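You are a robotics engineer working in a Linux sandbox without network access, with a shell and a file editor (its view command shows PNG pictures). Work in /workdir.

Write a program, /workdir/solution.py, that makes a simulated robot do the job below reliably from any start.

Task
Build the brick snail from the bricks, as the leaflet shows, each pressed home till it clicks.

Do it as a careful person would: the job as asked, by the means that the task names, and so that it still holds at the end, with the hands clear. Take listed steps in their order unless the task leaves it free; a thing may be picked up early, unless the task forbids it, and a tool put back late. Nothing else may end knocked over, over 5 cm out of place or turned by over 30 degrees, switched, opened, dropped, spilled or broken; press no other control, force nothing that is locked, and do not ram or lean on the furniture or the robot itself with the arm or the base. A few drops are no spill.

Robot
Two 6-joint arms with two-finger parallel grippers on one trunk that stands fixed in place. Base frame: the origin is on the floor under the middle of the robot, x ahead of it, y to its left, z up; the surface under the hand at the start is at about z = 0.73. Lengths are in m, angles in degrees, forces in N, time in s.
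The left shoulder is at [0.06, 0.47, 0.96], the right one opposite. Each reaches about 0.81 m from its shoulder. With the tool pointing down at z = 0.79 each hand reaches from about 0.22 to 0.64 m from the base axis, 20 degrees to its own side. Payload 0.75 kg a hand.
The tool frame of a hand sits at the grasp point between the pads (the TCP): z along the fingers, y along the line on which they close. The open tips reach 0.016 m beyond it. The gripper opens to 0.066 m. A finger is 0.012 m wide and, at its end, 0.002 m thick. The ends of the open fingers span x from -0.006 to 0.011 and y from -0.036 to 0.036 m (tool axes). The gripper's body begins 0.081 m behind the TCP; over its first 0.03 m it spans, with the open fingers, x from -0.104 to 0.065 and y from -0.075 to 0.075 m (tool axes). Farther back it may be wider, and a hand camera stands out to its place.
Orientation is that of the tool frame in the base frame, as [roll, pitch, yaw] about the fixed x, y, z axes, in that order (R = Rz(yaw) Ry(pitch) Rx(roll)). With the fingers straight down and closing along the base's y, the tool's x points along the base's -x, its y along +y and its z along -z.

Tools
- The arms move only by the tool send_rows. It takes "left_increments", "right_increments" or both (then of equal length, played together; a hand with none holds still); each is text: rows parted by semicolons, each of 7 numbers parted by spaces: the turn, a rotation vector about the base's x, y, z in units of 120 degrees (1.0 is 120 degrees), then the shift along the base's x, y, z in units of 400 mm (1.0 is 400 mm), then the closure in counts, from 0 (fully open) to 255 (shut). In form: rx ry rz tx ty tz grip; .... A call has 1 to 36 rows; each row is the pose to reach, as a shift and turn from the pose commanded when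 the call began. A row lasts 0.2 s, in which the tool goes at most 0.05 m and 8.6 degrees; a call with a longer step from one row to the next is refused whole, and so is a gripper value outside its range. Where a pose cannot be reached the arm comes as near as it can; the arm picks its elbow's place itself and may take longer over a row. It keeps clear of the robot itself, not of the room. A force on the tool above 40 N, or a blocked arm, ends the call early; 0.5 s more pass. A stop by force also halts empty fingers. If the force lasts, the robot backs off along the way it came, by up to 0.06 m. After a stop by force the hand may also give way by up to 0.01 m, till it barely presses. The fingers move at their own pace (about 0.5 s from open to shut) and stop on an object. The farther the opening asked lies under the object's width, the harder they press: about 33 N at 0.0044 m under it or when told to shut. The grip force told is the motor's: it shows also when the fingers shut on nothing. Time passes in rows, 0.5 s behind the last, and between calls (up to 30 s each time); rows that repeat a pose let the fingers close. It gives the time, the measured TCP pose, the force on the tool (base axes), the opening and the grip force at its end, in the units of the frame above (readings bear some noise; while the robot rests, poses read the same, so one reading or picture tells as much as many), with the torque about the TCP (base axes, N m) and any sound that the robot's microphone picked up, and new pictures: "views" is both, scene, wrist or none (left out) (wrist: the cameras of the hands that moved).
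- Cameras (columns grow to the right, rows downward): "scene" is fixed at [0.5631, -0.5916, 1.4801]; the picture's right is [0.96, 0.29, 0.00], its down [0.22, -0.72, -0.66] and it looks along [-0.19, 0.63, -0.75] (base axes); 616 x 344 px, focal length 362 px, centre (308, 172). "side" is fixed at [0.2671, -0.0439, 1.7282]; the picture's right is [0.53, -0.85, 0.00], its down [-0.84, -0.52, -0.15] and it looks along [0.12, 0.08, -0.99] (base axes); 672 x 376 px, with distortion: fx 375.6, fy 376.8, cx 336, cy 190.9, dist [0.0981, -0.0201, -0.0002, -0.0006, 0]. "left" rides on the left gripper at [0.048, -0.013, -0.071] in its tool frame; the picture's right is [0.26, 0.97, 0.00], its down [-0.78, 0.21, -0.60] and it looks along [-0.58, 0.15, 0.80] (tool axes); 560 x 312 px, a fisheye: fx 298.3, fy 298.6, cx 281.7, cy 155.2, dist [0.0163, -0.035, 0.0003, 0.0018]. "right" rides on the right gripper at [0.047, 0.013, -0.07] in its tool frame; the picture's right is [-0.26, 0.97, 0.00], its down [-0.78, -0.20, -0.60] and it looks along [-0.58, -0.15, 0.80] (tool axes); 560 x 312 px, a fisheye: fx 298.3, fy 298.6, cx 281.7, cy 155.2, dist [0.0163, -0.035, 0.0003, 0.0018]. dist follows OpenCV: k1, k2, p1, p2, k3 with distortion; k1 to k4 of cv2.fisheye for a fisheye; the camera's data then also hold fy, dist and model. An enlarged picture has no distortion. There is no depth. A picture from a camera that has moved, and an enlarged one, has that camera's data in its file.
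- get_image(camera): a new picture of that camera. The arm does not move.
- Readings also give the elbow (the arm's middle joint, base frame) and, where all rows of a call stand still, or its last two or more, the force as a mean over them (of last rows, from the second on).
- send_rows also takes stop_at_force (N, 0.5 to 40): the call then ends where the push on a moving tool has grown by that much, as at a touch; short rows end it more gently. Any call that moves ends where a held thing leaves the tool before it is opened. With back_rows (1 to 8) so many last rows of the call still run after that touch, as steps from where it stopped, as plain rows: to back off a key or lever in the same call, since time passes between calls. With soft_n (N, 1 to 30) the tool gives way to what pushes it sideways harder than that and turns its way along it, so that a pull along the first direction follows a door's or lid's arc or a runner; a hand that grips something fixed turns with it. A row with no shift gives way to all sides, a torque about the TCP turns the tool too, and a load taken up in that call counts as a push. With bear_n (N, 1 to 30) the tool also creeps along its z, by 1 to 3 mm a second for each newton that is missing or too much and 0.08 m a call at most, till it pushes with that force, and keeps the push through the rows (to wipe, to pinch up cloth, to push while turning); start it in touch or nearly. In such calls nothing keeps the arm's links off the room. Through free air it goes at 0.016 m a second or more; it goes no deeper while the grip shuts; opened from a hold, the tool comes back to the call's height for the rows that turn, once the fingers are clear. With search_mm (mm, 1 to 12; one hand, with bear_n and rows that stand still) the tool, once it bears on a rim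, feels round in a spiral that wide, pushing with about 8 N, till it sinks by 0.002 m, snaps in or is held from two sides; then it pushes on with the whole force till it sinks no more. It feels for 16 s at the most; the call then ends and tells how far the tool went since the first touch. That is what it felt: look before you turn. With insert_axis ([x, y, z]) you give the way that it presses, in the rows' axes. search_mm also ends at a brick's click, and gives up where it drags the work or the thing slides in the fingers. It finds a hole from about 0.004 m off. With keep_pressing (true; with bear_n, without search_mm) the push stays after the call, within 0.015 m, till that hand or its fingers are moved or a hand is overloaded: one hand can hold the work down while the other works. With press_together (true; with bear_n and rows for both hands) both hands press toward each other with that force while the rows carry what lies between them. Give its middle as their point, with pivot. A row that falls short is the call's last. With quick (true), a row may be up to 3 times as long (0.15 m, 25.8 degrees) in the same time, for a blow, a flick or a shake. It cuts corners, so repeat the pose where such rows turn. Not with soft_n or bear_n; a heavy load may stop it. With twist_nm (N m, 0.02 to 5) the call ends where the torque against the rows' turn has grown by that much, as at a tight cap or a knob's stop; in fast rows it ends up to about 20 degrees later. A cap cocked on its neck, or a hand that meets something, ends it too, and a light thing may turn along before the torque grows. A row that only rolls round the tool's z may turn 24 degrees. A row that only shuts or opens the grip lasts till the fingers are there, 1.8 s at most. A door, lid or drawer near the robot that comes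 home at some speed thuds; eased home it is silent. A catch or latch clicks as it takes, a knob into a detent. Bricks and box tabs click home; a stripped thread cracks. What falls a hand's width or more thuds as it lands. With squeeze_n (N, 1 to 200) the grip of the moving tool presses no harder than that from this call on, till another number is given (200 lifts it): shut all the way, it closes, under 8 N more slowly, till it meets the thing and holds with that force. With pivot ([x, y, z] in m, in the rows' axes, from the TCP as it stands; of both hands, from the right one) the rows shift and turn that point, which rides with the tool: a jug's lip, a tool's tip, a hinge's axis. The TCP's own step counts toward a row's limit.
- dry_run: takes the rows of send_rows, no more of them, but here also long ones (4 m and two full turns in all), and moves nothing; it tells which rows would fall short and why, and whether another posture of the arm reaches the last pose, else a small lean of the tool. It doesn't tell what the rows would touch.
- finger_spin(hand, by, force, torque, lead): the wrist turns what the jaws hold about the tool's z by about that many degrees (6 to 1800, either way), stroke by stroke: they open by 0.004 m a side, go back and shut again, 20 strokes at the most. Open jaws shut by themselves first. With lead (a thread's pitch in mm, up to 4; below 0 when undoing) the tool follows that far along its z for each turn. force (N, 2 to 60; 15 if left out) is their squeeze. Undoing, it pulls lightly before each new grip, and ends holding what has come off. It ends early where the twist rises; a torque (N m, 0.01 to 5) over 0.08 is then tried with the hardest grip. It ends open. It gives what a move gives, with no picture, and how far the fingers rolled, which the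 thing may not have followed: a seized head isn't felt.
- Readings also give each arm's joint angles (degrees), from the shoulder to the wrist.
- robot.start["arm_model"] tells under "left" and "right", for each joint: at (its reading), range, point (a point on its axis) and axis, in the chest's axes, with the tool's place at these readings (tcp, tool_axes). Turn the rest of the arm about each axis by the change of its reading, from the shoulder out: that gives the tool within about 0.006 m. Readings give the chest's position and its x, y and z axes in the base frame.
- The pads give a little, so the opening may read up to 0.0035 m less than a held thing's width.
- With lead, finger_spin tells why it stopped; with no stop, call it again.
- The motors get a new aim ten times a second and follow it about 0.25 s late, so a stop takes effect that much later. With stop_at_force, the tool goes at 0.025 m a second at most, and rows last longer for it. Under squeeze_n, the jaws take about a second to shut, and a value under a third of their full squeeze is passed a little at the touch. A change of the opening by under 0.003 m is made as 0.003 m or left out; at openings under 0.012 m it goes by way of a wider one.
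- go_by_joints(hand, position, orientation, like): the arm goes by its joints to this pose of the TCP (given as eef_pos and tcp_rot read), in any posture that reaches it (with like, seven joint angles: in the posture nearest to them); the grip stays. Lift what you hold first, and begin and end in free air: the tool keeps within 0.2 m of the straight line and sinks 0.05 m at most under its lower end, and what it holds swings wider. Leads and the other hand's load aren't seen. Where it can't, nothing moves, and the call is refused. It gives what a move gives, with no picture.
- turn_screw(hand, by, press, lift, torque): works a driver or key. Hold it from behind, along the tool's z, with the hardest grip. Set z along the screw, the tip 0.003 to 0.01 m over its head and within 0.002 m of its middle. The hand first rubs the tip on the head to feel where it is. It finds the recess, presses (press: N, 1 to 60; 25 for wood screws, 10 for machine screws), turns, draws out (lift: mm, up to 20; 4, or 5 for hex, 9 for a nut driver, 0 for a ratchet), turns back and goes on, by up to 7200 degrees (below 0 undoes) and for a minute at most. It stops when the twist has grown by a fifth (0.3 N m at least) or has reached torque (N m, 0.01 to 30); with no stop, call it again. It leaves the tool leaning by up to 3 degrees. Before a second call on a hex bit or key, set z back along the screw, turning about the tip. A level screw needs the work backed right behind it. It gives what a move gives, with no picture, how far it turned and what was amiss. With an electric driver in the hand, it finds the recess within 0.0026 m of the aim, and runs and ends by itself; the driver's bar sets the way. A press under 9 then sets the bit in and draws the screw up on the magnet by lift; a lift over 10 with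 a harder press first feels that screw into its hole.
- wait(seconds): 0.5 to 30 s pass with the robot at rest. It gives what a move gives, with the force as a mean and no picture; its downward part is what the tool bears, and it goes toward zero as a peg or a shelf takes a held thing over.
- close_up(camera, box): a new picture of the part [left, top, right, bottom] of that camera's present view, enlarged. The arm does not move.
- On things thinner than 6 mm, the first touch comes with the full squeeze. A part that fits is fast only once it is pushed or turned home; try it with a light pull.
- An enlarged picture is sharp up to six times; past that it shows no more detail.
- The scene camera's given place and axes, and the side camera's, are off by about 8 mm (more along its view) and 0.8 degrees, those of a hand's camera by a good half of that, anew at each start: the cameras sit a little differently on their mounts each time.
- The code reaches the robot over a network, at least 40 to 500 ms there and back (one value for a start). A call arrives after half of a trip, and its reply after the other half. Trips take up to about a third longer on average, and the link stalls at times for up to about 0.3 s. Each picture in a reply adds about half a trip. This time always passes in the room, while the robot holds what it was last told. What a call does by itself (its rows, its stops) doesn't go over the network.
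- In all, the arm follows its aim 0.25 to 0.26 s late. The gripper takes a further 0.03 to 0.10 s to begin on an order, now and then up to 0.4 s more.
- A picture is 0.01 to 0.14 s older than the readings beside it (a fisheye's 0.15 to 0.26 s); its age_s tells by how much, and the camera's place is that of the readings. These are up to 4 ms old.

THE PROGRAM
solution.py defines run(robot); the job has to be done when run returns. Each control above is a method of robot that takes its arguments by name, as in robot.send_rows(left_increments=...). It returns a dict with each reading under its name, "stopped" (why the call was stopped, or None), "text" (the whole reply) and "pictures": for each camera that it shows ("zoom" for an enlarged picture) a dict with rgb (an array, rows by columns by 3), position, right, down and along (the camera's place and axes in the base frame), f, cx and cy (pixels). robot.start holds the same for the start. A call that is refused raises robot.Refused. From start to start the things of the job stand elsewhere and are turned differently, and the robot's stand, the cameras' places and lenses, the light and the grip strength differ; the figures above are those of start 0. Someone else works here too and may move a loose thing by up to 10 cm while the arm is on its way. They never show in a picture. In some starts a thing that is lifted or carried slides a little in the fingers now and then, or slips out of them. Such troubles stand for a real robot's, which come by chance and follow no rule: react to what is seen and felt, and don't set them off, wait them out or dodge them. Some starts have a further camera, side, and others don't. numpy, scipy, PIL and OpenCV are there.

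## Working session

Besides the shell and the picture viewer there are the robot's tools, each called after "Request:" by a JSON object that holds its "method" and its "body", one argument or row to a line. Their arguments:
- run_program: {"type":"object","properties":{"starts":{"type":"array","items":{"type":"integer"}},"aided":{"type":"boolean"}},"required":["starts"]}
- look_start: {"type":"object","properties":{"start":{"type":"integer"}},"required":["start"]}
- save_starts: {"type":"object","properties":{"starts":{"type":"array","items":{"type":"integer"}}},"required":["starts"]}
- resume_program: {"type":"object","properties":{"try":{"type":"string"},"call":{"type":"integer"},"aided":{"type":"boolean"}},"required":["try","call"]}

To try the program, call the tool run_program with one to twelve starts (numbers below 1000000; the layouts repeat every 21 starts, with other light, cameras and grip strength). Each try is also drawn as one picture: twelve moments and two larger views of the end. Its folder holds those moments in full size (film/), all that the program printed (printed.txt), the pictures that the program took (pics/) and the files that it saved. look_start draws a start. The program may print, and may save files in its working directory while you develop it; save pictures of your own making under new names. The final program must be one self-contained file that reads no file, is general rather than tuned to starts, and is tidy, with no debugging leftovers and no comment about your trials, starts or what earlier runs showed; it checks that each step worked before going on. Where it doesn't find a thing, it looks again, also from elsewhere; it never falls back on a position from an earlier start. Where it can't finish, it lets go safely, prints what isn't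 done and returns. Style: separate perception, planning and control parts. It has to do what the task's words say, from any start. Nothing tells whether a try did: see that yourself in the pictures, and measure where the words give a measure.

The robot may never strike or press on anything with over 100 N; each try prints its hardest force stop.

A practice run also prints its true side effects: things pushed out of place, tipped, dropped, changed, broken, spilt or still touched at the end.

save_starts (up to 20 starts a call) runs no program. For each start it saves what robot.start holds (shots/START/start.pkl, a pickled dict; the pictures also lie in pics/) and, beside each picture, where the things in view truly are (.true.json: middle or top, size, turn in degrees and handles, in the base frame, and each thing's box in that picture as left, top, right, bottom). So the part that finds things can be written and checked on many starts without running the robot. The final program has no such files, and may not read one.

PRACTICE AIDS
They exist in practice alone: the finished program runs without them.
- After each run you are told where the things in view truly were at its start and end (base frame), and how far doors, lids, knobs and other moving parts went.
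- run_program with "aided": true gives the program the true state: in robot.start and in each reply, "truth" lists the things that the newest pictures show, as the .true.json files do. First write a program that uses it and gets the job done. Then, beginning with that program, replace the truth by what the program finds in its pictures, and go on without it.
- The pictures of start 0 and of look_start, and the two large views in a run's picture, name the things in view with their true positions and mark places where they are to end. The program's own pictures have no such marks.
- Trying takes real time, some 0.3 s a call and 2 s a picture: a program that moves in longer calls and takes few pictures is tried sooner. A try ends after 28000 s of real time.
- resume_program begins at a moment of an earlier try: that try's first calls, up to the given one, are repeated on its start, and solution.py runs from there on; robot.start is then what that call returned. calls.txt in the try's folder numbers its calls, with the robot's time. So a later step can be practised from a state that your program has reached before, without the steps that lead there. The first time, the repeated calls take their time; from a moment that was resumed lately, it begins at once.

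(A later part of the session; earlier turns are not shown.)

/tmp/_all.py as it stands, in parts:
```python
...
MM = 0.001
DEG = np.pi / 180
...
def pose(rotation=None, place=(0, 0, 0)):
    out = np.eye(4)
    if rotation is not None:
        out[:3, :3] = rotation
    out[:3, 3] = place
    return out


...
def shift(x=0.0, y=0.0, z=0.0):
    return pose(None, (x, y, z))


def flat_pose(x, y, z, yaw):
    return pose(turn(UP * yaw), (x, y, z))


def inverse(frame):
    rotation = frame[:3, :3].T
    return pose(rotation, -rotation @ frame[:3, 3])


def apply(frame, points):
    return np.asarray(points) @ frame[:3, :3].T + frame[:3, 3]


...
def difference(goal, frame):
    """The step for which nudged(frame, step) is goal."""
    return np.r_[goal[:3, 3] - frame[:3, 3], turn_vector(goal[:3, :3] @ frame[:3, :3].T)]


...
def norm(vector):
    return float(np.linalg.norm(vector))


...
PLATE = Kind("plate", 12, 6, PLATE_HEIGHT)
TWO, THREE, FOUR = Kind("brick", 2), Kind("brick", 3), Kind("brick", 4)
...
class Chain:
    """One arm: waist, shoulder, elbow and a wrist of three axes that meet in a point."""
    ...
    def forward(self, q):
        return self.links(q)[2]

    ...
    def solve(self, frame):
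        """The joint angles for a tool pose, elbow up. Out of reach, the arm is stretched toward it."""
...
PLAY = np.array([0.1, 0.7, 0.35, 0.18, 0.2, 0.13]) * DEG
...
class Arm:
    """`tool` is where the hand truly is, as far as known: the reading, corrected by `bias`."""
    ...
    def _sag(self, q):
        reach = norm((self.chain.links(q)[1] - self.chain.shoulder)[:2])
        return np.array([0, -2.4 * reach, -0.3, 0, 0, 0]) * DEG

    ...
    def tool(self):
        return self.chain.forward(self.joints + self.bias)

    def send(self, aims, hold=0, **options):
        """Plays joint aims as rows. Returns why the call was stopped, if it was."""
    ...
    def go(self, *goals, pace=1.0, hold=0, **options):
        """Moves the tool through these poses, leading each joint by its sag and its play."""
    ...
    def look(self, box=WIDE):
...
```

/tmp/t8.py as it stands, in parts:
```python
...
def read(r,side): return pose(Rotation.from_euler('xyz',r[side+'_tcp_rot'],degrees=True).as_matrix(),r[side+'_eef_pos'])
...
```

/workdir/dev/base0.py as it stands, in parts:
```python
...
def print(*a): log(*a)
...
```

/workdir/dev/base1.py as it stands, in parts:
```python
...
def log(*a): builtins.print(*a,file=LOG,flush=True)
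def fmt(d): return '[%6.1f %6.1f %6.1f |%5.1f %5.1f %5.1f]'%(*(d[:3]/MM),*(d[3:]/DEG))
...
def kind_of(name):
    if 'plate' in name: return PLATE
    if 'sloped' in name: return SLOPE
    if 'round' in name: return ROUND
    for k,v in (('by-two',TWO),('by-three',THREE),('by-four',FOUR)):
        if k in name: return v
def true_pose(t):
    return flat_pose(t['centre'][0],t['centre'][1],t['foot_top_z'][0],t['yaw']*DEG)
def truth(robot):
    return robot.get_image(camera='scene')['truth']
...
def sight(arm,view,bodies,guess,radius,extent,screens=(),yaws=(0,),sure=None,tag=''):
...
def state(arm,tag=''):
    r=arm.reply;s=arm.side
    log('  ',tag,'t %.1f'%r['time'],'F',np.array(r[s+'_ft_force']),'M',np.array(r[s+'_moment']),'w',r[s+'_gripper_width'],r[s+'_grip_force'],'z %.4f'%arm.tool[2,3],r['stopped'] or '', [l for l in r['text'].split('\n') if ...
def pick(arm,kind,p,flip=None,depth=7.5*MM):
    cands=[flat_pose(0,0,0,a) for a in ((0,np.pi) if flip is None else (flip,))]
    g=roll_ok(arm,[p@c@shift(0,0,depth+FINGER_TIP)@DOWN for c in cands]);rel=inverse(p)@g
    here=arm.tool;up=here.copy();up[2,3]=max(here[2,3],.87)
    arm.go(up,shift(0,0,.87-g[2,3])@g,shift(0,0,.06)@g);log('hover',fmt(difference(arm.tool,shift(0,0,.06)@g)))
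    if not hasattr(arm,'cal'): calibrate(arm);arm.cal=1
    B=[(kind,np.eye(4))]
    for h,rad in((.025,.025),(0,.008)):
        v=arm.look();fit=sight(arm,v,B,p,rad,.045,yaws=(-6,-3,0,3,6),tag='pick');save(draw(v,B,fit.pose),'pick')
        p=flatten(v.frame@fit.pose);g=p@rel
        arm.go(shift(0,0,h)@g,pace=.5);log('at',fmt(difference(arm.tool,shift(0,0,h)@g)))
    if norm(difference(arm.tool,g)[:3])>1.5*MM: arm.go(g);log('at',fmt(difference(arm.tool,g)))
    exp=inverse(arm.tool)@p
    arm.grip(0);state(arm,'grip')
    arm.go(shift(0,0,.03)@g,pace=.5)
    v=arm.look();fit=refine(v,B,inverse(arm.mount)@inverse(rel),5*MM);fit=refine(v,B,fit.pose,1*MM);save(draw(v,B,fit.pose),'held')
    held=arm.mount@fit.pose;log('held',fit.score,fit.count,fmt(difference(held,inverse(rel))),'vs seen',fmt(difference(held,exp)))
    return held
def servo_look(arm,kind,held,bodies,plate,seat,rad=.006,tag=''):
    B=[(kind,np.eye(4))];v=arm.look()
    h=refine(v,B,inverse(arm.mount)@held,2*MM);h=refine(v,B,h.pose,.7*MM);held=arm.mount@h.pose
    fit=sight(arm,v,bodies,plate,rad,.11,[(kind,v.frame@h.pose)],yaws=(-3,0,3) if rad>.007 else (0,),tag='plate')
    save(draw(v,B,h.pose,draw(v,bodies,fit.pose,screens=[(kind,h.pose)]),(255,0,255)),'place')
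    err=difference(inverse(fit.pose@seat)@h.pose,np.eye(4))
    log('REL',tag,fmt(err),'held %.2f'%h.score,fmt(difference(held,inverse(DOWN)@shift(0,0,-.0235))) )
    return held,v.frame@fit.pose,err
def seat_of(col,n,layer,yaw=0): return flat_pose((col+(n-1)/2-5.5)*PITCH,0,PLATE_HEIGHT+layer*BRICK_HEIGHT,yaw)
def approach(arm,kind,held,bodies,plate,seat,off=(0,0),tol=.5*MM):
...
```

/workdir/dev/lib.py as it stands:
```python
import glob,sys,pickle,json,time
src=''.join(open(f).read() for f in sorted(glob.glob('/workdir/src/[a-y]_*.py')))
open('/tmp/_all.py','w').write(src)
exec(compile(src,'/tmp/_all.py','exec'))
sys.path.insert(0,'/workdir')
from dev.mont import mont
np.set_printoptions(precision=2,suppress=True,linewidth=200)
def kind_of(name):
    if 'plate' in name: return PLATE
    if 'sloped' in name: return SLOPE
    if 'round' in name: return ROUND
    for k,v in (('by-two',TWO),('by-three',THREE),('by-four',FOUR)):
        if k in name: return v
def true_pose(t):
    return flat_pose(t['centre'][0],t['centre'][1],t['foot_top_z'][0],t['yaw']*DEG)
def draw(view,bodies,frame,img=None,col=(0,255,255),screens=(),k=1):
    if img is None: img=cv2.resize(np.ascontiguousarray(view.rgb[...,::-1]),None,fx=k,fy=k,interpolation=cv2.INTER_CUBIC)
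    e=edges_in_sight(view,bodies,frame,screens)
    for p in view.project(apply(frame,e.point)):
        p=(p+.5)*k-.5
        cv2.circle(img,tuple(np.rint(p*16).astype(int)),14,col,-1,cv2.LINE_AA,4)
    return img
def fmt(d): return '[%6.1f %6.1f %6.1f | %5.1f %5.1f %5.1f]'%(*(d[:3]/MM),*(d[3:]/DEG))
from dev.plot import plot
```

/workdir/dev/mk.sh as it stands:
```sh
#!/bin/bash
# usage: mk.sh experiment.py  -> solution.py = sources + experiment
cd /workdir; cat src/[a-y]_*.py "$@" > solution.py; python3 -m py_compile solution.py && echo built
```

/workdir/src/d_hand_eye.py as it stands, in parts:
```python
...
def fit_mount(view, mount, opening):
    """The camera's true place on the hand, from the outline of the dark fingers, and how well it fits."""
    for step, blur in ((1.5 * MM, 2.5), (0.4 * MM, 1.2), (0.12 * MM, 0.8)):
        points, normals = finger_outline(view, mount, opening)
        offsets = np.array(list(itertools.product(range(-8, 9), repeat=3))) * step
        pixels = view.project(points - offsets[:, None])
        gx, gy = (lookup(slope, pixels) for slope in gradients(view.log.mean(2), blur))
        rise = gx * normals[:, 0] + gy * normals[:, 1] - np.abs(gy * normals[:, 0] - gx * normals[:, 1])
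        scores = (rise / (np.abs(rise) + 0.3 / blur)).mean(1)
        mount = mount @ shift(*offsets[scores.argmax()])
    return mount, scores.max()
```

View /tmp/a.png

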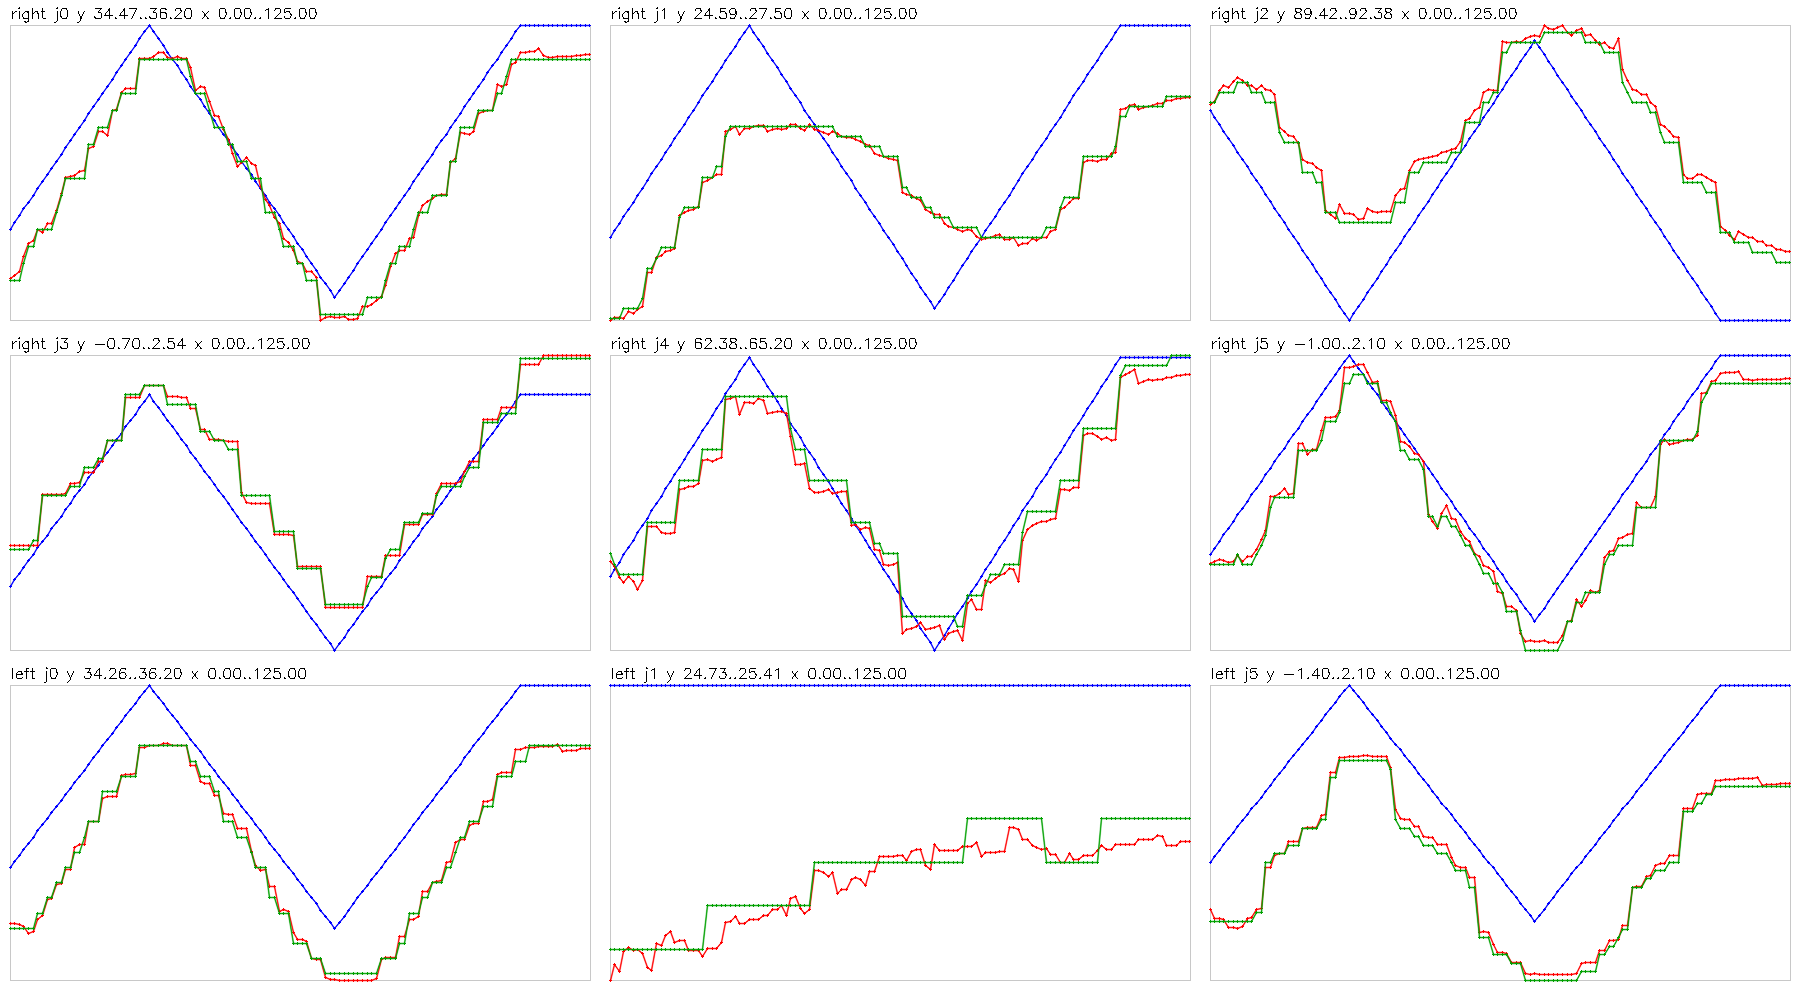

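```bash
cd /workdir && sed -i 's/for step, blur in ((1.5 \* MM, 2.5), (0.4 \* MM, 1.2), (0.12 \* MM, 0.8)):/for step, blur in ((2.2 * MM, 3.5), (0.6 * MM, 1.5), (0.15 * MM, 0.8)):/' src/d_hand_eye.py && python3 - <<'EOF'
s=open('/workdir/dev/base1.py').read()
s=s.replace("""        v=arm.look();fit=sight(arm,v,B,p,rad""","""        if h:
            tt=[t for t in truth(arm.robot) if kind_of(t['name']) is kind and t['name']==name]
            pp=min((true_pose(t) for t in tt),key=lambda f:norm(f[:3,3]-p[:3,3]))
            if norm(pp[:3,3]-p[:3,3])>.01: log('MOVED',fmt(difference(pp,p)));return pick(arm,kind,pp,name,flip,depth)
        v=arm.look();fit=sight(arm,v,B,p,rad""").replace("def pick(arm,kind,p,flip","def pick(arm,kind,p,name,flip").replace("depth=7.5*MM","depth=9*MM")
s=s.replace("""[l for l in r['text'].split('\\n') if not l.startswith(('left_','right_','time','chest','pic'))][:4])""","""[l for l in r['text'].split('\\n') if not l.startswith(('left','right','time','chest','pic','stop'))][:4])""")
open('/workdir/dev/base1.py','w').write(s)
EOF
cat > dev/e_snap.py <<'EOF'
def run(robot):
    T=robot.start['truth'];rng=np.random.default_rng(0)
    P=true_pose([t for t in T if 'plate' in t['name']][0])
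    arm=min((Arm(robot,s) for s in('left','right')),key=lambda a:norm(a.chain.shoulder-P[:3,3]))
    other=Arm(robot,'left' if arm.side=='right' else 'right')
    sg=np.sign(other.chain.shoulder[1]);other.go(pose(other.tool[:3,:3],(.3,.42*sg,1.03)))
    bricks=sorted([t for t in T if kind_of(t['name']) in(THREE,FOUR)],key=lambda t:norm(arm.chain.shoulder-t['centre']))
    if norm(apply(P,(.05,0,0))-arm.chain.shoulder)<norm(apply(P,(-.05,0,0))-arm.chain.shoulder): P=P@flat_pose(0,0,0,np.pi)
    bodies=[(PLATE,np.eye(4))];L=[]
    t=bricks[0];kind=kind_of(t['name']);log('=====',t['name'])
    held=pick(arm,kind,true_pose(t),t['name'])
    seat=min((seat_of(3,kind.columns,0,y) for y in(0,np.pi)),key=lambda s:abs(arm.chain.solve(P@s@inverse(held))[5]))
    held,P=approach(arm,kind,held,bodies,P,seat,tol=.005)
    back=np.array([.5,-2,-1,.8,2.5,.8])*DEG;lead=-np.sign(back)*PLAY;extra=np.zeros(6)
    for k in range(48):
        off=(*(rng.uniform(-1,1,2)*(.001 if k<12 else .0022)),.008 if k<12 else .002)
        q=arm.chain.solve(P@seat@shift(*off)@inverse(held))-arm.bias
        a=q+arm._sag(q)+lead+extra
        up=arm.aim+(0,-2.5*DEG,0,0,2.5*DEG,0)
        n=(3,6,10)[k%3] if k<12 else 6
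        arm.send([up,a+back+(0,-1*DEG,0,0,1*DEG,0)]+[a+back*(1-s) for s in np.linspace(0,1,n+1)]);state(arm,'stroke %d'%k)
        jr=arm.joints.copy()
        if k<12: extra=extra+(q-jr)/(k+1)
        held,P,err=servo_look(arm,kind,held,bodies,P,seat,.004)
        log('RES',k,'want',np.array(off)*1000,'got',fmt(err),'dq',(jr-q)/DEG,'F',arm.reply[arm.side+'_ft_force'])
        L.append((k,off,err,q,a,jr,P,held))
    pickle.dump(L,open('log.pkl','wb'))
    arm.send([arm.aim+(0,-3*DEG,0,0,3*DEG,0)])
EOF
dev/mk.sh dev/base1.py dev/e_snap.py
```

```text
built
```

Request:
{"method": "run_program", "body": {
  "starts": [8,12],
  "aided": true
}}

```text
start 8: the program ran to its end; ended at 157 s after 115 calls; force stops 0; side effects: snail is still touched; picture: runs/011_start8/film.png
truly, at the start (base frame, m): green base plate middle [0.424, -0.16, 0.735], turned -93.0 degrees; yellow two-by-two sloped brick middle [0.252, -0.399, 0.742], turned -126.0 degrees; yellow two-by-four brick middle [0.259, -0.186, 0.742], turned 82.0 degrees; yellow two-by-four brick middle [0.533, -0.301, 0.742], turned -61.0 degrees; red two-by-three brick middle [0.405, 0.122, 0.742], turned 34.0 degrees; white two-by-three brick middle [0.37, -0.43, 0.742], turned -36.0 degrees; yellow two-by-two brick middle [0.528, -0.066, 0.742], turned 86.0 degrees; white two-by-two brick middle [0.544, -0.009, 0.742], turned -36.0 degrees; blue two-by-four brick middle [0.293, -0.289, 0.742], turned 147.0 degrees; red two-by-two sloped brick middle [0.289, -0.09, 0.742], turned -73.0 degrees; white two-by-two brick middle [0.323, -0.214, 0.742], turned -65.0 degrees; red two-by-two sloped brick middle [0.246, -0.026, 0.742], turned 92.0 degrees; yellow two-by-three brick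 middle [0.614, 0.107, 0.742], turned 37.0 degrees; black round brick middle [0.272, 0.055, 0.742], turned -81.0 degrees; black round brick middle [0.541, 0.083, 0.742], turned -65.0 degrees; sticker middle [0.381, 0.275, 0.805], turned -90.0 degrees
truly, at the end (base frame, m): green base plate middle [0.384, -0.2, 0.735], turned -92.0 degrees; yellow two-by-two sloped brick middle [0.252, -0.399, 0.742], turned -126.0 degrees; yellow two-by-four brick middle [0.259, -0.186, 0.742], turned 82.0 degrees; yellow two-by-four brick middle [0.533, -0.301, 0.742], turned -61.0 degrees; red two-by-three brick middle [0.405, 0.122, 0.742], turned 34.0 degrees; white two-by-three brick middle [0.37, -0.43, 0.742], turned -36.0 degrees; yellow two-by-two brick middle [0.528, -0.066, 0.742], turned 86.0 degrees; white two-by-two brick middle [0.544, -0.009, 0.742], turned -36.0 degrees; blue two-by-four brick middle [0.382, -0.22, 0.759], turned -92.0 degrees; red two-by-two sloped brick middle [0.289, -0.09, 0.742], turned -73.0 degrees; white two-by-two brick middle [0.316, -0.213, 0.742], turned -73.0 degrees; red two-by-two sloped brick middle [0.246, -0.026, 0.742], turned 92.0 degrees; yellow two-by-three brick middle [0.614, 0.107, 0.742], turned 37.0 degrees; black round brick middle [0.272, 0.055, 0.742], turned -81.0 degrees; black round brick middle [0.541, 0.083, 0.742], turned -65.0 degrees; sticker middle [0.381, 0.275, 0.805], turned -90.0 degrees

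start 12: the program ran to its end; ended at 154 s after 115 calls; force stops 0; side effects: snail is still touched; picture: runs/011_start12/film.png
truly, at the start (base frame, m): green base plate middle [0.401, 0.106, 0.735], turned -69.0 degrees; yellow two-by-two sloped brick middle [0.336, -0.122, 0.742], turned 124.0 degrees; yellow two-by-four brick middle [0.363, 0.335, 0.742], turned 91.0 degrees; yellow two-by-four brick middle [0.324, -0.196, 0.742], turned -109.0 degrees; red two-by-three brick middle [0.264, 0.286, 0.742], turned -26.0 degrees; white two-by-three brick middle [0.647, -0.234, 0.742], turned -59.0 degrees; yellow two-by-two brick middle [0.281, 0.355, 0.742], turned -135.0 degrees; white two-by-two brick middle [0.543, 0.056, 0.742], turned 102.0 degrees; blue two-by-four brick middle [0.513, -0.14, 0.742], turned 126.0 degrees; red two-by-two sloped brick middle [0.531, -0.237, 0.742], turned -58.0 degrees; white two-by-two brick middle [0.27, -0.273, 0.742], turned -70.0 degrees; red two-by-two sloped brick middle [0.276, 0.12, 0.742], turned -75.0 degrees; yellow two-by-three brick middle [0.511, 0.27, 0.742], turned 22.0 degrees; black round brick middle [0.575, 0.186, 0.742], turned 137.0 degrees; black round brick middle [0.426, 0.322, 0.742], turned 4.0 degrees; sticker middle [0.431, 0.475, 0.805], turned -90.0 degrees
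truly, at the end (base frame, m): green base plate middle [0.372, 0.15, 0.735], turned -69.0 degrees; yellow two-by-two sloped brick middle [0.336, -0.122, 0.742], turned 124.0 degrees; yellow two-by-four brick middle [0.363, 0.335, 0.742], turned 91.0 degrees; yellow two-by-four brick middle [0.324, -0.196, 0.742], turned -109.0 degrees; red two-by-three brick middle [0.365, 0.174, 0.76], turned -69.0 degrees; white two-by-three brick middle [0.647, -0.234, 0.742], turned -59.0 degrees; yellow two-by-two brick middle [0.281, 0.355, 0.742], turned -135.0 degrees; white two-by-two brick middle [0.543, 0.056, 0.742], turned 102.0 degrees; blue two-by-four brick middle [0.513, -0.14, 0.742], turned 126.0 degrees; red two-by-two sloped brick middle [0.531, -0.237, 0.742], turned -58.0 degrees; white two-by-two brick middle [0.27, -0.273, 0.742], turned -70.0 degrees; red two-by-two sloped brick middle [0.276, 0.12, 0.742], turned -75.0 degrees; yellow two-by-three brick middle [0.511, 0.27, 0.742], turned 22.0 degrees; black round brick middle [0.575, 0.186, 0.742], turned 137.0 degrees; black round brick middle [0.426, 0.322, 0.742], turned 4.0 degrees; sticker middle [0.431, 0.475, 0.805], turned -90.0 degrees
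```

```bash
cd /workdir && for s in 8 12; do grep -E "=====|mount|MOVED|^held|RES|sound" runs/011_start$s/log.txt | cut -c1-170; done
```

```text
===== blue two-by-four brick
mount [-8.56  1.5   4.97] 0.4607569231541396
held 0.7767261421136701 328 [  -0.1    0.2   -2.6 | -0.5  -0.3   0.0] vs seen [   0.5   -2.3   -0.8 | -0.1  -0.1  -0.2]
RES 0 want [ 0.27 -0.46  8.  ] got [   0.3    0.6    5.4 |  0.0   0.2  -0.2] dq [-0.14  0.37 -0.14  0.17 -0.35 -0.08] F [1.3, 0.8, 2.3]
RES 1 want [-0.92 -0.97  8.  ] got [  -0.0   -0.1    6.9 | -0.1  -0.1   0.1] dq [-0.15  0.22 -0.15  0.03  0.02 -0.27] F [0.8, 0.1, 2.6]
RES 2 want [0.63 0.83 8.  ] got [  -0.1    0.9    7.9 | -0.2   0.3  -0.1] dq [-0.07  0.04 -0.11  0.3  -0.03 -0.17] F [0.3, 0.8, 1.8]
RES 3 want [0.21 0.46 8.  ] got [  -0.0   -0.1    7.8 |  0.0  -0.1   0.2] dq [ 0.09  0.16 -0.19 -0.08  0.13 -0.1 ] F [0.3, 0.7, 1.9]
RES 4 want [0.09 0.87 8.  ] got [  -0.5    1.0    7.5 |  0.1   0.2   0.1] dq [ 0.07 -0.06  0.14 -0.06 -0.22  0.12] F [1.1, 0.9, 2.5]
RES 5 want [ 0.63 -0.99  8.  ] got [  -0.7   -0.9    9.3 |  0.0  -0.0   0.1] dq [ 0.1  -0.02 -0.26  0.13  0.3  -0.14] F [0.6, 0.8, 1.7]
RES 6 want [ 0.71 -0.93  8.  ] got [   0.9   -1.6    8.2 | -0.2  -0.3  -0.1] dq [ 0.08  0.15 -0.23 -0.18  0.44  0.29] F [0.7, 1.2, 2.1]
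RES 7 want [ 0.46 -0.65  8.  ] got [   0.8   -0.4    7.7 |  0.0  -0.1   0.1] dq [-0.01  0.07 -0.02 -0.13  0.   -0.03] F [-0.1, -0.3, 1.8]
RES 8 want [0.73 0.08 8.  ] got [   0.5    0.5    6.9 | -0.1  -0.0   0.0] dq [-0.01  0.13 -0.08 -0.01 -0.09 -0.04] F [1.2, 1.3, 1.4]
RES 9 want [-0.4  -0.15  8.  ] got [  -1.1    0.0    8.5 |  0.0  -0.0   0.1] dq [ 0.08  0.08 -0.23 -0.05  0.16 -0.03] F [1.9, 1.4, 2.0]
RES 10 want [-0.94 -0.75  8.  ] got [  -1.2   -1.3    7.6 |  0.2  -0.0   0.1] dq [ 0.1  -0.1   0.17 -0.05 -0.08  0.06] F [0.7, 0.4, 1.8]
RES 11 want [0.34 0.29 8.  ] got [   0.2    0.0    7.4 | -0.1   0.1  -0.1] dq [-0.06  0.08  0.    0.13 -0.12  0.03] F [0.7, 0.4, 2.3]
RES 12 want [ 0.51 -0.51  2.  ] got [  -1.2   -0.6    4.2 |  0.0   0.2  -0.1] dq [ 0.12 -0.15 -0.22  0.19  0.23  0.13] F [-1.4, -0.5, 8.2]
RES 13 want [2.19 2.12 2.  ] got [  -0.4    5.8    4.3 | -0.0   0.1   0.0] dq [-0.04 -0.2  -0.14  0.08  0.28 -0.34] F [0.0, 0.2, 7.7]
RES 14 want [0.82 0.66 2.  ] got [  -1.4    0.5    4.2 |  0.1   0.0  -0.0] dq [ 0.19 -0.2  -0.19  0.04  0.26  0.23] F [-0.2, 0.6, 9.8]
RES 15 want [ 0.83 -0.49  2.  ] got [  -1.6    2.0    4.3 | -0.1   0.1   0.3] dq [ 0.03 -0.2  -0.17 -0.    0.34 -0.42] F [0.1, 0.4, 7.7]
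RES 16 want [-1.61  0.97  2.  ] got [  -2.7    1.2    4.3 | -0.0   0.2   0.2] dq [ 0.02 -0.15 -0.23  0.14  0.41 -0.21] F [-0.3, 1.6, 9.6]
RES 17 want [ 0.11 -0.83  2.  ] got [  -1.6   -1.2    4.2 |  0.1   0.1   0.2] dq [ 0.14 -0.27 -0.04  0.12  0.14 -0.24] F [-1.4, -0.7, 10.9]
RES 18 want [-0.06  1.71  2.  ] got [  -0.7    1.2    4.3 | -0.3   0.3   0.0] dq [-0.1  -0.34  0.13  0.42  0.14 -0.25] F [-1.2, 0.2, 7.4]
RES 19 want [ 1.91 -0.63  2.  ] got [  -2.7    2.0    4.3 |  0.1   0.2   0.0] dq [ 0.1  -0.21 -0.14  0.07  0.13 -0.09] F [1.2, 1.6, 13.6]
RES 20 want [ 0.31 -0.78  2.  ] got [  -2.4    0.5    4.2 |  0.2   0.0  -0.1] dq [ 0.12 -0.25 -0.05  0.08  0.17  0.13] F [0.5, 1.5, 9.5]
RES 21 want [ 0.41 -0.71  2.  ] got [  -1.6   -0.2    4.2 | -0.1  -0.0   0.1] dq [ 0.   -0.23 -0.09  0.15  0.37 -0.26] F [0.9, 1.4, 9.2]
RES 22 want [-0.48  1.72  2.  ] got [  -3.0    3.0    4.3 | -0.2   0.2   0.3] dq [ 0.07 -0.21 -0.13  0.19  0.34 -0.39] F [-2.7, -1.1, 8.5]
RES 23 want [-1.2   0.54  2.  ] got [  -3.9    0.6    4.2 |  0.1   0.0   0.1] dq [ 0.19 -0.22 -0.08 -0.01  0.17  0.02] F [0.1, 0.8, 12.7]
RES 24 want [-1.83  1.46  2.  ] got [  -4.0    2.5    4.3 | -0.2   0.1   0.3] dq [ 0.1  -0.28 -0.08  0.08  0.4  -0.25] F [-0.7, 0.8, 8.7]
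RES 25 want [ 1.26 -1.15  2.  ] got [  -1.7   -0.6    4.3 |  0.3   0.1  -0.2] dq [ 0.14 -0.17 -0.21  0.15  0.17  0.11] F [-1.4, -0.1, 6.6]
RES 26 want [ 1.66 -1.94  2.  ] got [  -1.4   -0.2    4.2 | -0.0   0.1   0.0] dq [ 0.15 -0.2  -0.15 -0.08  0.4   0.15] F [-0.1, 1.2, 10.6]
RES 27 want [-0.72 -1.54  2.  ] got [  -3.3   -0.2    4.2 |  0.1   0.2  -0.1] dq [ 0.17 -0.3   0.08  0.07  0.06  0.2 ] F [-0.7, 2.1, 5.7]
RES 28 want [-0.22  1.3   2.  ] got [  -2.0    3.0    4.4 |  0.0   0.1  -0.1] dq [-0.01 -0.41  0.19  0.   -0.02 -0.05] F [-1.7, -0.5, 7.3]
RES 29 want [-1.19 -1.97  2.  ] got [  -6.3    1.3    4.3 | -0.1   0.2   0.2] dq [ 0.11 -0.13 -0.32  0.18  0.43 -0.35] F [-0.2, 0.8, 12.6]
RES 30 want [-0.42 -1.33  2.  ] got [  -2.5   -0.3    4.2 |  0.2   0.1  -0.3] dq [ 0.02 -0.29 -0.09  0.03  0.31  0.21] F [-1.4, 0.5, 10.2]
RES 31 want [-1.8   0.35  2.  ] got [  -3.9    3.0    4.4 | -0.1   0.0   0.3] dq [ 0.06 -0.21 -0.16 -0.08  0.36 -0.17] F [-0.7, 0.4, 9.9]
RES 32 want [-0.89  0.76  2.  ] got [  -2.8    1.0    4.3 |  0.1   0.2   0.1] dq [ 0.1  -0.26 -0.02  0.1   0.05 -0.16] F [-0.7, 0.4, 12.5]
RES 33 want [-1.32  1.95  2.  ] got [  -3.5    3.7    4.3 | -0.1   0.2   0.0] dq [-0.03 -0.31 -0.01  0.17  0.18 -0.22] F [-1.6, -0.6, 10.7]
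RES 34 want [-0.59 -1.74  2.  ] got [  -3.0   -1.0    4.2 |  0.3   0.0  -0.0] dq [ 0.07 -0.18 -0.2   0.08  0.17  0.07] F [-2.2, 0.2, 12.9]
RES 35 want [0.57 1.88 2.  ] got [  -2.0    3.1    4.3 | -0.2   0.2  -0.2] dq [ 0.06 -0.46  0.23  0.2   0.02  0.05] F [-1.4, -0.2, 10.2]
RES 36 want [-0.26  2.    2.  ] got [  -3.6    2.4    4.4 |  0.2   0.2   0.1] dq [ 0.2  -0.29 -0.   -0.02  0.11 -0.02] F [-0.3, 1.3, 12.0]
RES 37 want [-0.   -0.33  2.  ] got [  -1.4    0.3    4.2 |  0.1  -0.0  -0.1] dq [ 0.07 -0.19 -0.26  0.06  0.36  0.17] F [-1.5, -0.8, 13.0]
RES 38 want [0.53 2.18 2.  ] got [  -2.0    3.6    4.3 | -0.1   0.3  -0.1] dq [ 0.02 -0.34  0.12  0.18  0.12  0.02] F [-0.1, 0.7, 8.8]
RES 39 want [ 1.98 -0.18  2.  ] got [   0.2    1.4    4.3 |  0.2   0.1   0.4] dq [ 0.   -0.27 -0.11  0.1   0.06 -0.45] F [-2.1, -0.2, 13.5]
RES 40 want [ 1.13 -0.01  2.  ] got [  -1.9    0.9    4.3 | -0.1   0.2   0.2] dq [ 0.03 -0.24 -0.15  0.26  0.36 -0.44] F [-2.3, -2.6, 13.5]
RES 41 want [0.13 1.26 2.  ] got [  -1.3    1.5    4.3 | -0.1   0.1   0.3] dq [ 0.15 -0.23 -0.21  0.01  0.49 -0.13] F [-0.4, -1.9, 9.8]
RES 42 want [-0.38  1.03  2.  ] got [  -2.4    0.9    4.3 |  0.1   0.2   0.1] dq [ 0.06 -0.22 -0.14  0.23  0.27 -0.33] F [-1.7, -0.5, 10.8]
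RES 43 want [0.93 1.9  2.  ] got [  -1.1    2.3    4.3 | -0.1   0.2   0.1] dq [ 0.15 -0.33 -0.03  0.06  0.15  0.06] F [-3.2, -1.0, 14.3]
RES 44 want [-1.69  1.01  2.  ] got [  -4.0    2.5    4.4 |  0.1   0.2  -0.0] dq [-0.07 -0.32  0.09  0.21 -0.02 -0.22] F [-2.4, -0.3, 9.7]
RES 45 want [1.88 2.06 2.  ] got [  -0.2    3.7    4.4 |  0.2   0.2  -0.3] dq [-0.   -0.41  0.14  0.19 -0.04 -0.02] F [-2.2, -0.3, 10.1]
RES 46 want [-2.14  1.6   2.  ] got [  -3.9    0.5    4.2 | -0.2  -0.0   0.2] dq [ 0.1  -0.29 -0.02  0.22  0.47 -0.29] F [-2.3, -0.6, 11.5]
RES 47 want [2.12 2.01 2.  ] got [   0.1    2.0    4.4 |  0.1   0.1   0.2] dq [ 0.27 -0.34 -0.04 -0.06  0.21  0.13] F [-0.3, 0.8, 12.8]
===== red two-by-three brick
mount [-6.89 -0.13  4.73] 0.4980783763608483
held 0.7919110687173286 255 [  -0.4    0.0   -1.8 | -0.1  -0.2  -0.4] vs seen [   0.5    0.2   -0.3 | -0.3  -0.0   0.1]
RES 0 want [ 0.27 -0.46  8.  ] got [  -0.1    0.8    7.5 | -0.1  -0.1  -0.1] dq [-0.2   0.19 -0.13  0.12 -0.07 -0.33] F [2.1, -1.0, 2.0]
RES 1 want [-0.92 -0.97  8.  ] got [  -0.6   -1.3    9.0 |  0.1  -0.1  -0.3] dq [ 0.05 -0.24  0.18 -0.05 -0.05 -0.18] F [1.0, -1.0, 2.7]
RES 2 want [0.63 0.83 8.  ] got [   0.9   -0.7    8.3 | -0.0  -0.1   0.3] dq [ 0.16 -0.09  0.11  0.08 -0.09  0.42] F [0.7, -1.1, 1.7]
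RES 3 want [0.21 0.46 8.  ] got [  -0.7    1.3    7.8 |  0.0  -0.1  -0.0] dq [-0.1  -0.14  0.33 -0.05 -0.31 -0.08] F [1.3, -1.4, 2.6]
RES 4 want [0.09 0.87 8.  ] got [   0.9    0.6    7.4 | -0.0  -0.1  -0.1] dq [ 0.04  0.18 -0.16  0.12 -0.   -0.14] F [-0.8, -0.4, 1.3]
RES 5 want [ 0.63 -0.99  8.  ] got [   0.9   -2.3    8.5 |  0.0   0.1   0.2] dq [ 0.16 -0.08 -0.03 -0.08  0.12  0.42] F [0.7, -1.4, 2.3]
RES 6 want [ 0.71 -0.93  8.  ] got [   0.5   -0.5    7.3 |  0.0   0.4  -0.1] dq [ 0.03  0.26 -0.28 -0.31  0.37  0.1 ] F [-0.1, -0.2, 1.5]
RES 7 want [ 0.46 -0.65  8.  ] got [   0.6   -0.6    8.5 | -0.1   0.0  -0.1] dq [-0.06  0.01 -0.16  0.21  0.16 -0.28] F [0.8, -0.9, 1.9]
RES 8 want [0.73 0.08 8.  ] got [   1.5   -0.9    7.8 | -0.1  -0.0   0.2] dq [ 0.13  0.02 -0.08  0.12  0.01  0.25] F [0.5, -1.3, 2.2]
RES 9 want [-0.4  -0.15  8.  ] got [  -1.3   -1.4    8.5 |  0.1  -0.1   0.1] dq [ 0.08 -0.32  0.55 -0.04 -0.28  0.12] F [0.2, -0.9, 1.4]
RES 10 want [-0.94 -0.75  8.  ] got [  -0.5   -1.0    8.1 | -0.1   0.2   0.0] dq [ 0.06  0.24 -0.48  0.04  0.47  0.11] F [0.3, -0.1, 2.5]
RES 11 want [0.34 0.29 8.  ] got [   1.6    0.2    7.6 | -0.0  -0.2   0.1] dq [ 0.04  0.06 -0.07  0.15 -0.18  0.16] F [1.1, -0.6, 0.8]
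RES 12 want [ 0.51 -0.51  2.  ] got [   2.0   -1.9    4.3 | -0.1  -0.3  -0.0] dq [ 0.06 -0.18 -0.19  0.22  0.25 -0.12] F [-1.4, -0.1, 8.2]
RES 13 want [2.19 2.12 2.  ] got [   4.9    1.3    4.3 |  0.0  -0.2  -0.1] dq [ 0.15 -0.27 -0.    0.24 -0.05 -0.11] F [0.1, -1.1, 11.1]
RES 14 want [0.82 0.66 2.  ] got [   1.7    0.6    4.3 | -0.0  -0.4   0.1] dq [-0.05 -0.35  0.16  0.1  -0.1  -0.02] F [-1.2, -0.3, 9.2]
RES 15 want [ 0.83 -0.49  2.  ] got [   2.7   -0.3    4.2 |  0.0   0.0  -0.2] dq [ 0.04 -0.25 -0.03  0.14  0.14 -0.1 ] F [-0.1, 0.3, 8.5]
RES 16 want [-1.61  0.97  2.  ] got [   1.4    0.8    4.3 | -0.1  -0.1  -0.0] dq [ 0.06 -0.04 -0.54  0.27  0.55 -0.08] F [-0.1, 0.5, 6.6]
RES 17 want [ 0.11 -0.83  2.  ] got [   4.3    0.6    4.3 |  0.1  -0.2  -0.6] dq [ 0.04 -0.08 -0.35 -0.04  0.29 -0.38] F [-0.7, -0.1, 8.3]
RES 18 want [-0.06  1.71  2.  ] got [   3.0    1.8    4.3 |  0.0  -0.2  -0.4] dq [ 0.13 -0.09 -0.36 -0.04  0.33 -0.2 ] F [-0.2, -0.2, 8.5]
RES 19 want [ 1.91 -0.63  2.  ] got [   4.4   -2.1    4.3 | -0.1  -0.2   0.1] dq [ 0.21 -0.19 -0.2   0.05  0.32  0.22] F [-1.2, 0.9, 9.9]
RES 20 want [ 0.31 -0.78  2.  ] got [   3.9   -1.2    4.3 |  0.1  -0.2   0.0] dq [ 0.17 -0.34  0.07  0.02 -0.03  0.24] F [0.5, -1.3, 13.1]
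RES 21 want [ 0.41 -0.71  2.  ] got [   1.8   -1.1    4.3 |  0.1  -0.2  -0.1] dq [ 0.05 -0.22 -0.03  0.08  0.06 -0.06] F [0.6, -1.8, 12.8]
RES 22 want [-0.48  1.72  2.  ] got [   1.4    1.3    4.3 |  0.0  -0.3  -0.1] dq [ 0.09 -0.29  0.03  0.11  0.06 -0.08] F [-0.7, -1.3, 13.9]
RES 23 want [-1.2   0.54  2.  ] got [   2.5    0.7    4.2 | -0.1  -0.1  -0.1] dq [ 0.06 -0.24 -0.07  0.24  0.09 -0.2 ] F [-1.1, -0.5, 11.1]
RES 24 want [-1.83  1.46  2.  ] got [   1.5    0.7    4.3 | -0.1  -0.2   0.1] dq [ 0.13 -0.22 -0.08  0.15  0.15  0.15] F [1.1, -1.8, 9.1]
RES 25 want [ 1.26 -1.15  2.  ] got [   3.5   -1.9    4.3 |  0.0  -0.1  -0.0] dq [ 0.21 -0.21 -0.17 -0.06  0.18  0.29] F [-2.7, 1.5, 8.9]
RES 26 want [ 1.66 -1.94  2.  ] got [   3.6   -2.8    4.3 |  0.0  -0.2  -0.2] dq [ 0.12 -0.16 -0.23 -0.06  0.42  0.05] F [-0.1, -0.1, 9.1]
RES 27 want [-0.72 -1.54  2.  ] got [   2.6   -1.7    4.3 |  0.1  -0.2  -0.1] dq [ 0.08 -0.19 -0.18  0.05  0.11 -0.03] F [0.5, -0.9, 13.4]
RES 28 want [-0.22  1.3   2.  ] got [   2.4    0.7    4.2 |  0.1  -0.1  -0.1] dq [ 0.18 -0.19 -0.22  0.04  0.37  0.08] F [0.2, -1.5, 10.7]
RES 29 want [-1.19 -1.97  2.  ] got [   1.1   -2.7    4.3 |  0.0  -0.2  -0.3] dq [ 0.14 -0.2  -0.18 -0.07  0.18 -0.08] F [-0.1, -0.4, 9.0]
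RES 30 want [-0.42 -1.33  2.  ] got [   3.2   -0.9    4.3 | -0.0  -0.2  -0.0] dq [ 0.06 -0.17 -0.24  0.14  0.3  -0.  ] F [-0.5, -0.2, 11.5]
RES 31 want [-1.8   0.35  2.  ] got [   0.5    1.0    4.2 | -0.2  -0.3  -0.2] dq [-0.11 -0.13 -0.27  0.32  0.37 -0.43] F [0.4, -0.1, 12.1]
RES 32 want [-0.89  0.76  2.  ] got [   2.3   -0.5    4.2 | -0.0  -0.0  -0.1] dq [ 0.23 -0.14 -0.27  0.    0.41  0.01] F [-2.1, 0.1, 12.7]
RES 33 want [-1.32  1.95  2.  ] got [   2.4    1.5    4.2 | -0.1  -0.2  -0.1] dq [ 0.16 -0.12 -0.35  0.12  0.24 -0.03] F [-0.3, -0.7, 12.1]
RES 34 want [-0.59 -1.74  2.  ] got [   2.3   -1.3    4.3 |  0.1  -0.2  -0.1] dq [ 0.07 -0.28 -0.03 -0.06  0.09  0.01] F [-0.3, -0.7, 10.4]
RES 35 want [0.57 1.88 2.  ] got [   2.0    1.6    4.2 | -0.3  -0.1  -0.1] dq [-0.07 -0.19 -0.21  0.4   0.39 -0.48] F [-1.0, 0.8, 10.2]
RES 36 want [-0.26  2.    2.  ] got [   3.4    0.6    4.2 |  0.2  -0.1  -0.2] dq [ 0.24 -0.31  0.09 -0.07 -0.03  0.09] F [-2.9, 1.0, 8.8]
RES 37 want [-0.   -0.33  2.  ] got [   4.2    0.3    4.3 | -0.1  -0.2   0.1] dq [-0.02 -0.14 -0.3   0.24  0.23 -0.16] F [-0.6, -0.5, 13.7]
RES 38 want [0.53 2.18 2.  ] got [   3.5    2.9    4.3 |  0.1  -0.3  -0.1] dq [-0.02 -0.33  0.04  0.13 -0.03 -0.12] F [-3.6, 3.0, 9.7]
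RES 39 want [ 1.98 -0.18  2.  ] got [   5.7    0.3    4.3 |  0.2  -0.3   0.1] dq [ 0.08 -0.34  0.09 -0.09  0.01  0.12] F [0.7, -0.3, 11.3]
RES 40 want [ 1.13 -0.01  2.  ] got [   3.7   -1.0    4.3 | -0.1  -0.3  -0.1] dq [ 0.05 -0.24 -0.07  0.31  0.08 -0.19] F [-0.7, -0.6, 12.9]
RES 41 want [0.13 1.26 2.  ] got [   2.9    2.0    4.3 | -0.1  -0.2  -0.1] dq [-0.06 -0.23 -0.15  0.29  0.24 -0.33] F [-1.1, 0.7, 9.6]
RES 42 want [-0.38  1.03  2.  ] got [   3.0   -0.0    4.2 | -0.1   0.1  -0.1] dq [ 0.27 -0.17 -0.23 -0.08  0.3   0.02] F [-1.0, -1.0, 13.1]
RES 43 want [0.93 1.9  2.  ] got [   4.6    2.9    4.3 |  0.1  -0.3  -0.2] dq [-0.06 -0.21 -0.16  0.18  0.16 -0.23] F [1.5, -1.6, 12.7]
RES 44 want [-1.69  1.01  2.  ] got [   0.9    1.3    4.2 | -0.1  -0.2   0.2] dq [ 0.06 -0.27 -0.11  0.14  0.17  0.13] F [-0.7, 1.0, 13.8]
RES 45 want [1.88 2.06 2.  ] got [   4.7    2.1    4.3 |  0.1  -0.2  -0.3] dq [ 0.07 -0.2  -0.16 -0.14  0.28 -0.27] F [-3.1, 1.0, 9.7]
RES 46 want [-2.14  1.6   2.  ] got [   1.8    2.8    4.2 | -0.0  -0.3  -0.3] dq [-0.   -0.06 -0.49  0.02  0.46 -0.16] F [-0.3, 1.0, 12.3]
RES 47 want [2.12 2.01 2.  ] got [   5.1    2.3    4.3 | -0.0  -0.3  -0.1] dq [ 0.03 -0.2  -0.19  0.2   0.16 -0.17] F [-0.7, 0.2, 8.4]
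```

```bash
cd /workdir && cat > /tmp/t11.py <<'EOF'
exec(open('/workdir/dev/lib.py').read())
for s,side in((8,'right'),(12,'left')):
    L=pickle.load(open(f'/workdir/runs/011_start{s}/log.pkl','rb'))[:12]
    S=pickle.load(open(f'/workdir/shots/{s}/start.pkl','rb'));C=Chain(S['arm_model'][side],pose(None,(0,0,.96)))
    P,held=L[0][6:8];R=np.kron(np.eye(2),P[:3,:3].T)
    ref=C.forward(L[0][5])@held
    A=np.array([R@difference(C.forward(l[4])@held,ref) for l in L]);J=np.array([R@difference(C.forward(l[5])@held,ref) for l in L]);V=np.array([l[2] for l in L])
    for sg in(1,-1):
        V2=V*[sg,sg,1,sg,sg,1]
        print(s,sg,'vis-aim',fmt((V2-A).std(0)),'vis-read',fmt((V2-J).std(0)),'read-aim',fmt((J-A).std(0)))
    for l in L: print(l[0]%3,(l[5]-l[4])/DEG)
EOF
python3 /tmp/t11.py
```

```text
8 1 vis-aim [   1.1    1.5    0.5 |   0.2   0.2   0.1] vis-read [   1.4    1.7    0.2 |   0.2   0.3   0.0] read-aim [   0.5    0.4    0.5 |   0.1   0.1   0.1]
8 -1 vis-aim [   0.5    0.4    0.5 |   0.1   0.1   0.1] vis-read [   0.1    0.2    0.2 |   0.1   0.0   0.0] read-aim [   0.5    0.4    0.5 |   0.1   0.1   0.1]
0 [-0.04  0.8  -0.19  0.35 -0.15  0.05]
1 [-0.19  1.02 -0.34  0.38 -0.13 -0.22]
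2 [-0.18  0.95 -0.37  0.67 -0.17 -0.26]
0 [-0.05  1.08 -0.49  0.38 -0.02 -0.25]
1 [-0.05  0.9  -0.21  0.39 -0.34 -0.05]
2 [-0.01  0.92 -0.58  0.56  0.14 -0.28]
0 [-0.01  1.09 -0.6   0.27  0.32  0.12]
1 [-0.08  1.03 -0.42  0.3  -0.05 -0.16]
2 [-0.09  1.11 -0.48  0.41 -0.14 -0.18]
0 [ 0.    1.07 -0.64  0.36  0.1  -0.17]
1 [ 0.03  0.89 -0.26  0.36 -0.13 -0.08]
2 [-0.12  1.07 -0.41  0.53 -0.17 -0.1 ]
12 1 vis-aim [   0.6    0.7    0.5 |   0.1   0.1   0.1] vis-read [   0.1    0.1    0.1 |   0.0   0.0   0.0] read-aim [   0.7    0.7    0.5 |   0.1   0.1   0.1]
12 -1 vis-aim [   1.4    1.6    0.5 |   0.1   0.2   0.1] vis-read [   1.8    1.9    0.1 |   0.1   0.3   0.0] read-aim [   0.7    0.7    0.5 |   0.1   0.1   0.1]
0 [-0.1   0.64 -0.18  0.3   0.13 -0.2 ]
1 [-0.05  0.4  -0.    0.25  0.08 -0.37]
2 [0.08 0.43 0.02 0.36 0.02 0.14]
0 [-0.12  0.35  0.27  0.25 -0.23 -0.22]
1 [-0.    0.64 -0.14  0.41 -0.   -0.3 ]
2 [ 0.12  0.42 -0.03  0.24  0.12  0.23]
0 [ 0.02  0.74 -0.29 -0.01  0.39 -0.02]
1 [-0.06  0.52 -0.21  0.46  0.24 -0.38]
2 [ 0.11  0.54 -0.15  0.4   0.1   0.11]
0 [ 0.08  0.2   0.47  0.25 -0.18  0.01]
1 [ 0.07  0.73 -0.5   0.33  0.54  0.01]
2 [ 0.05  0.57 -0.14  0.44 -0.07  0.07]
```

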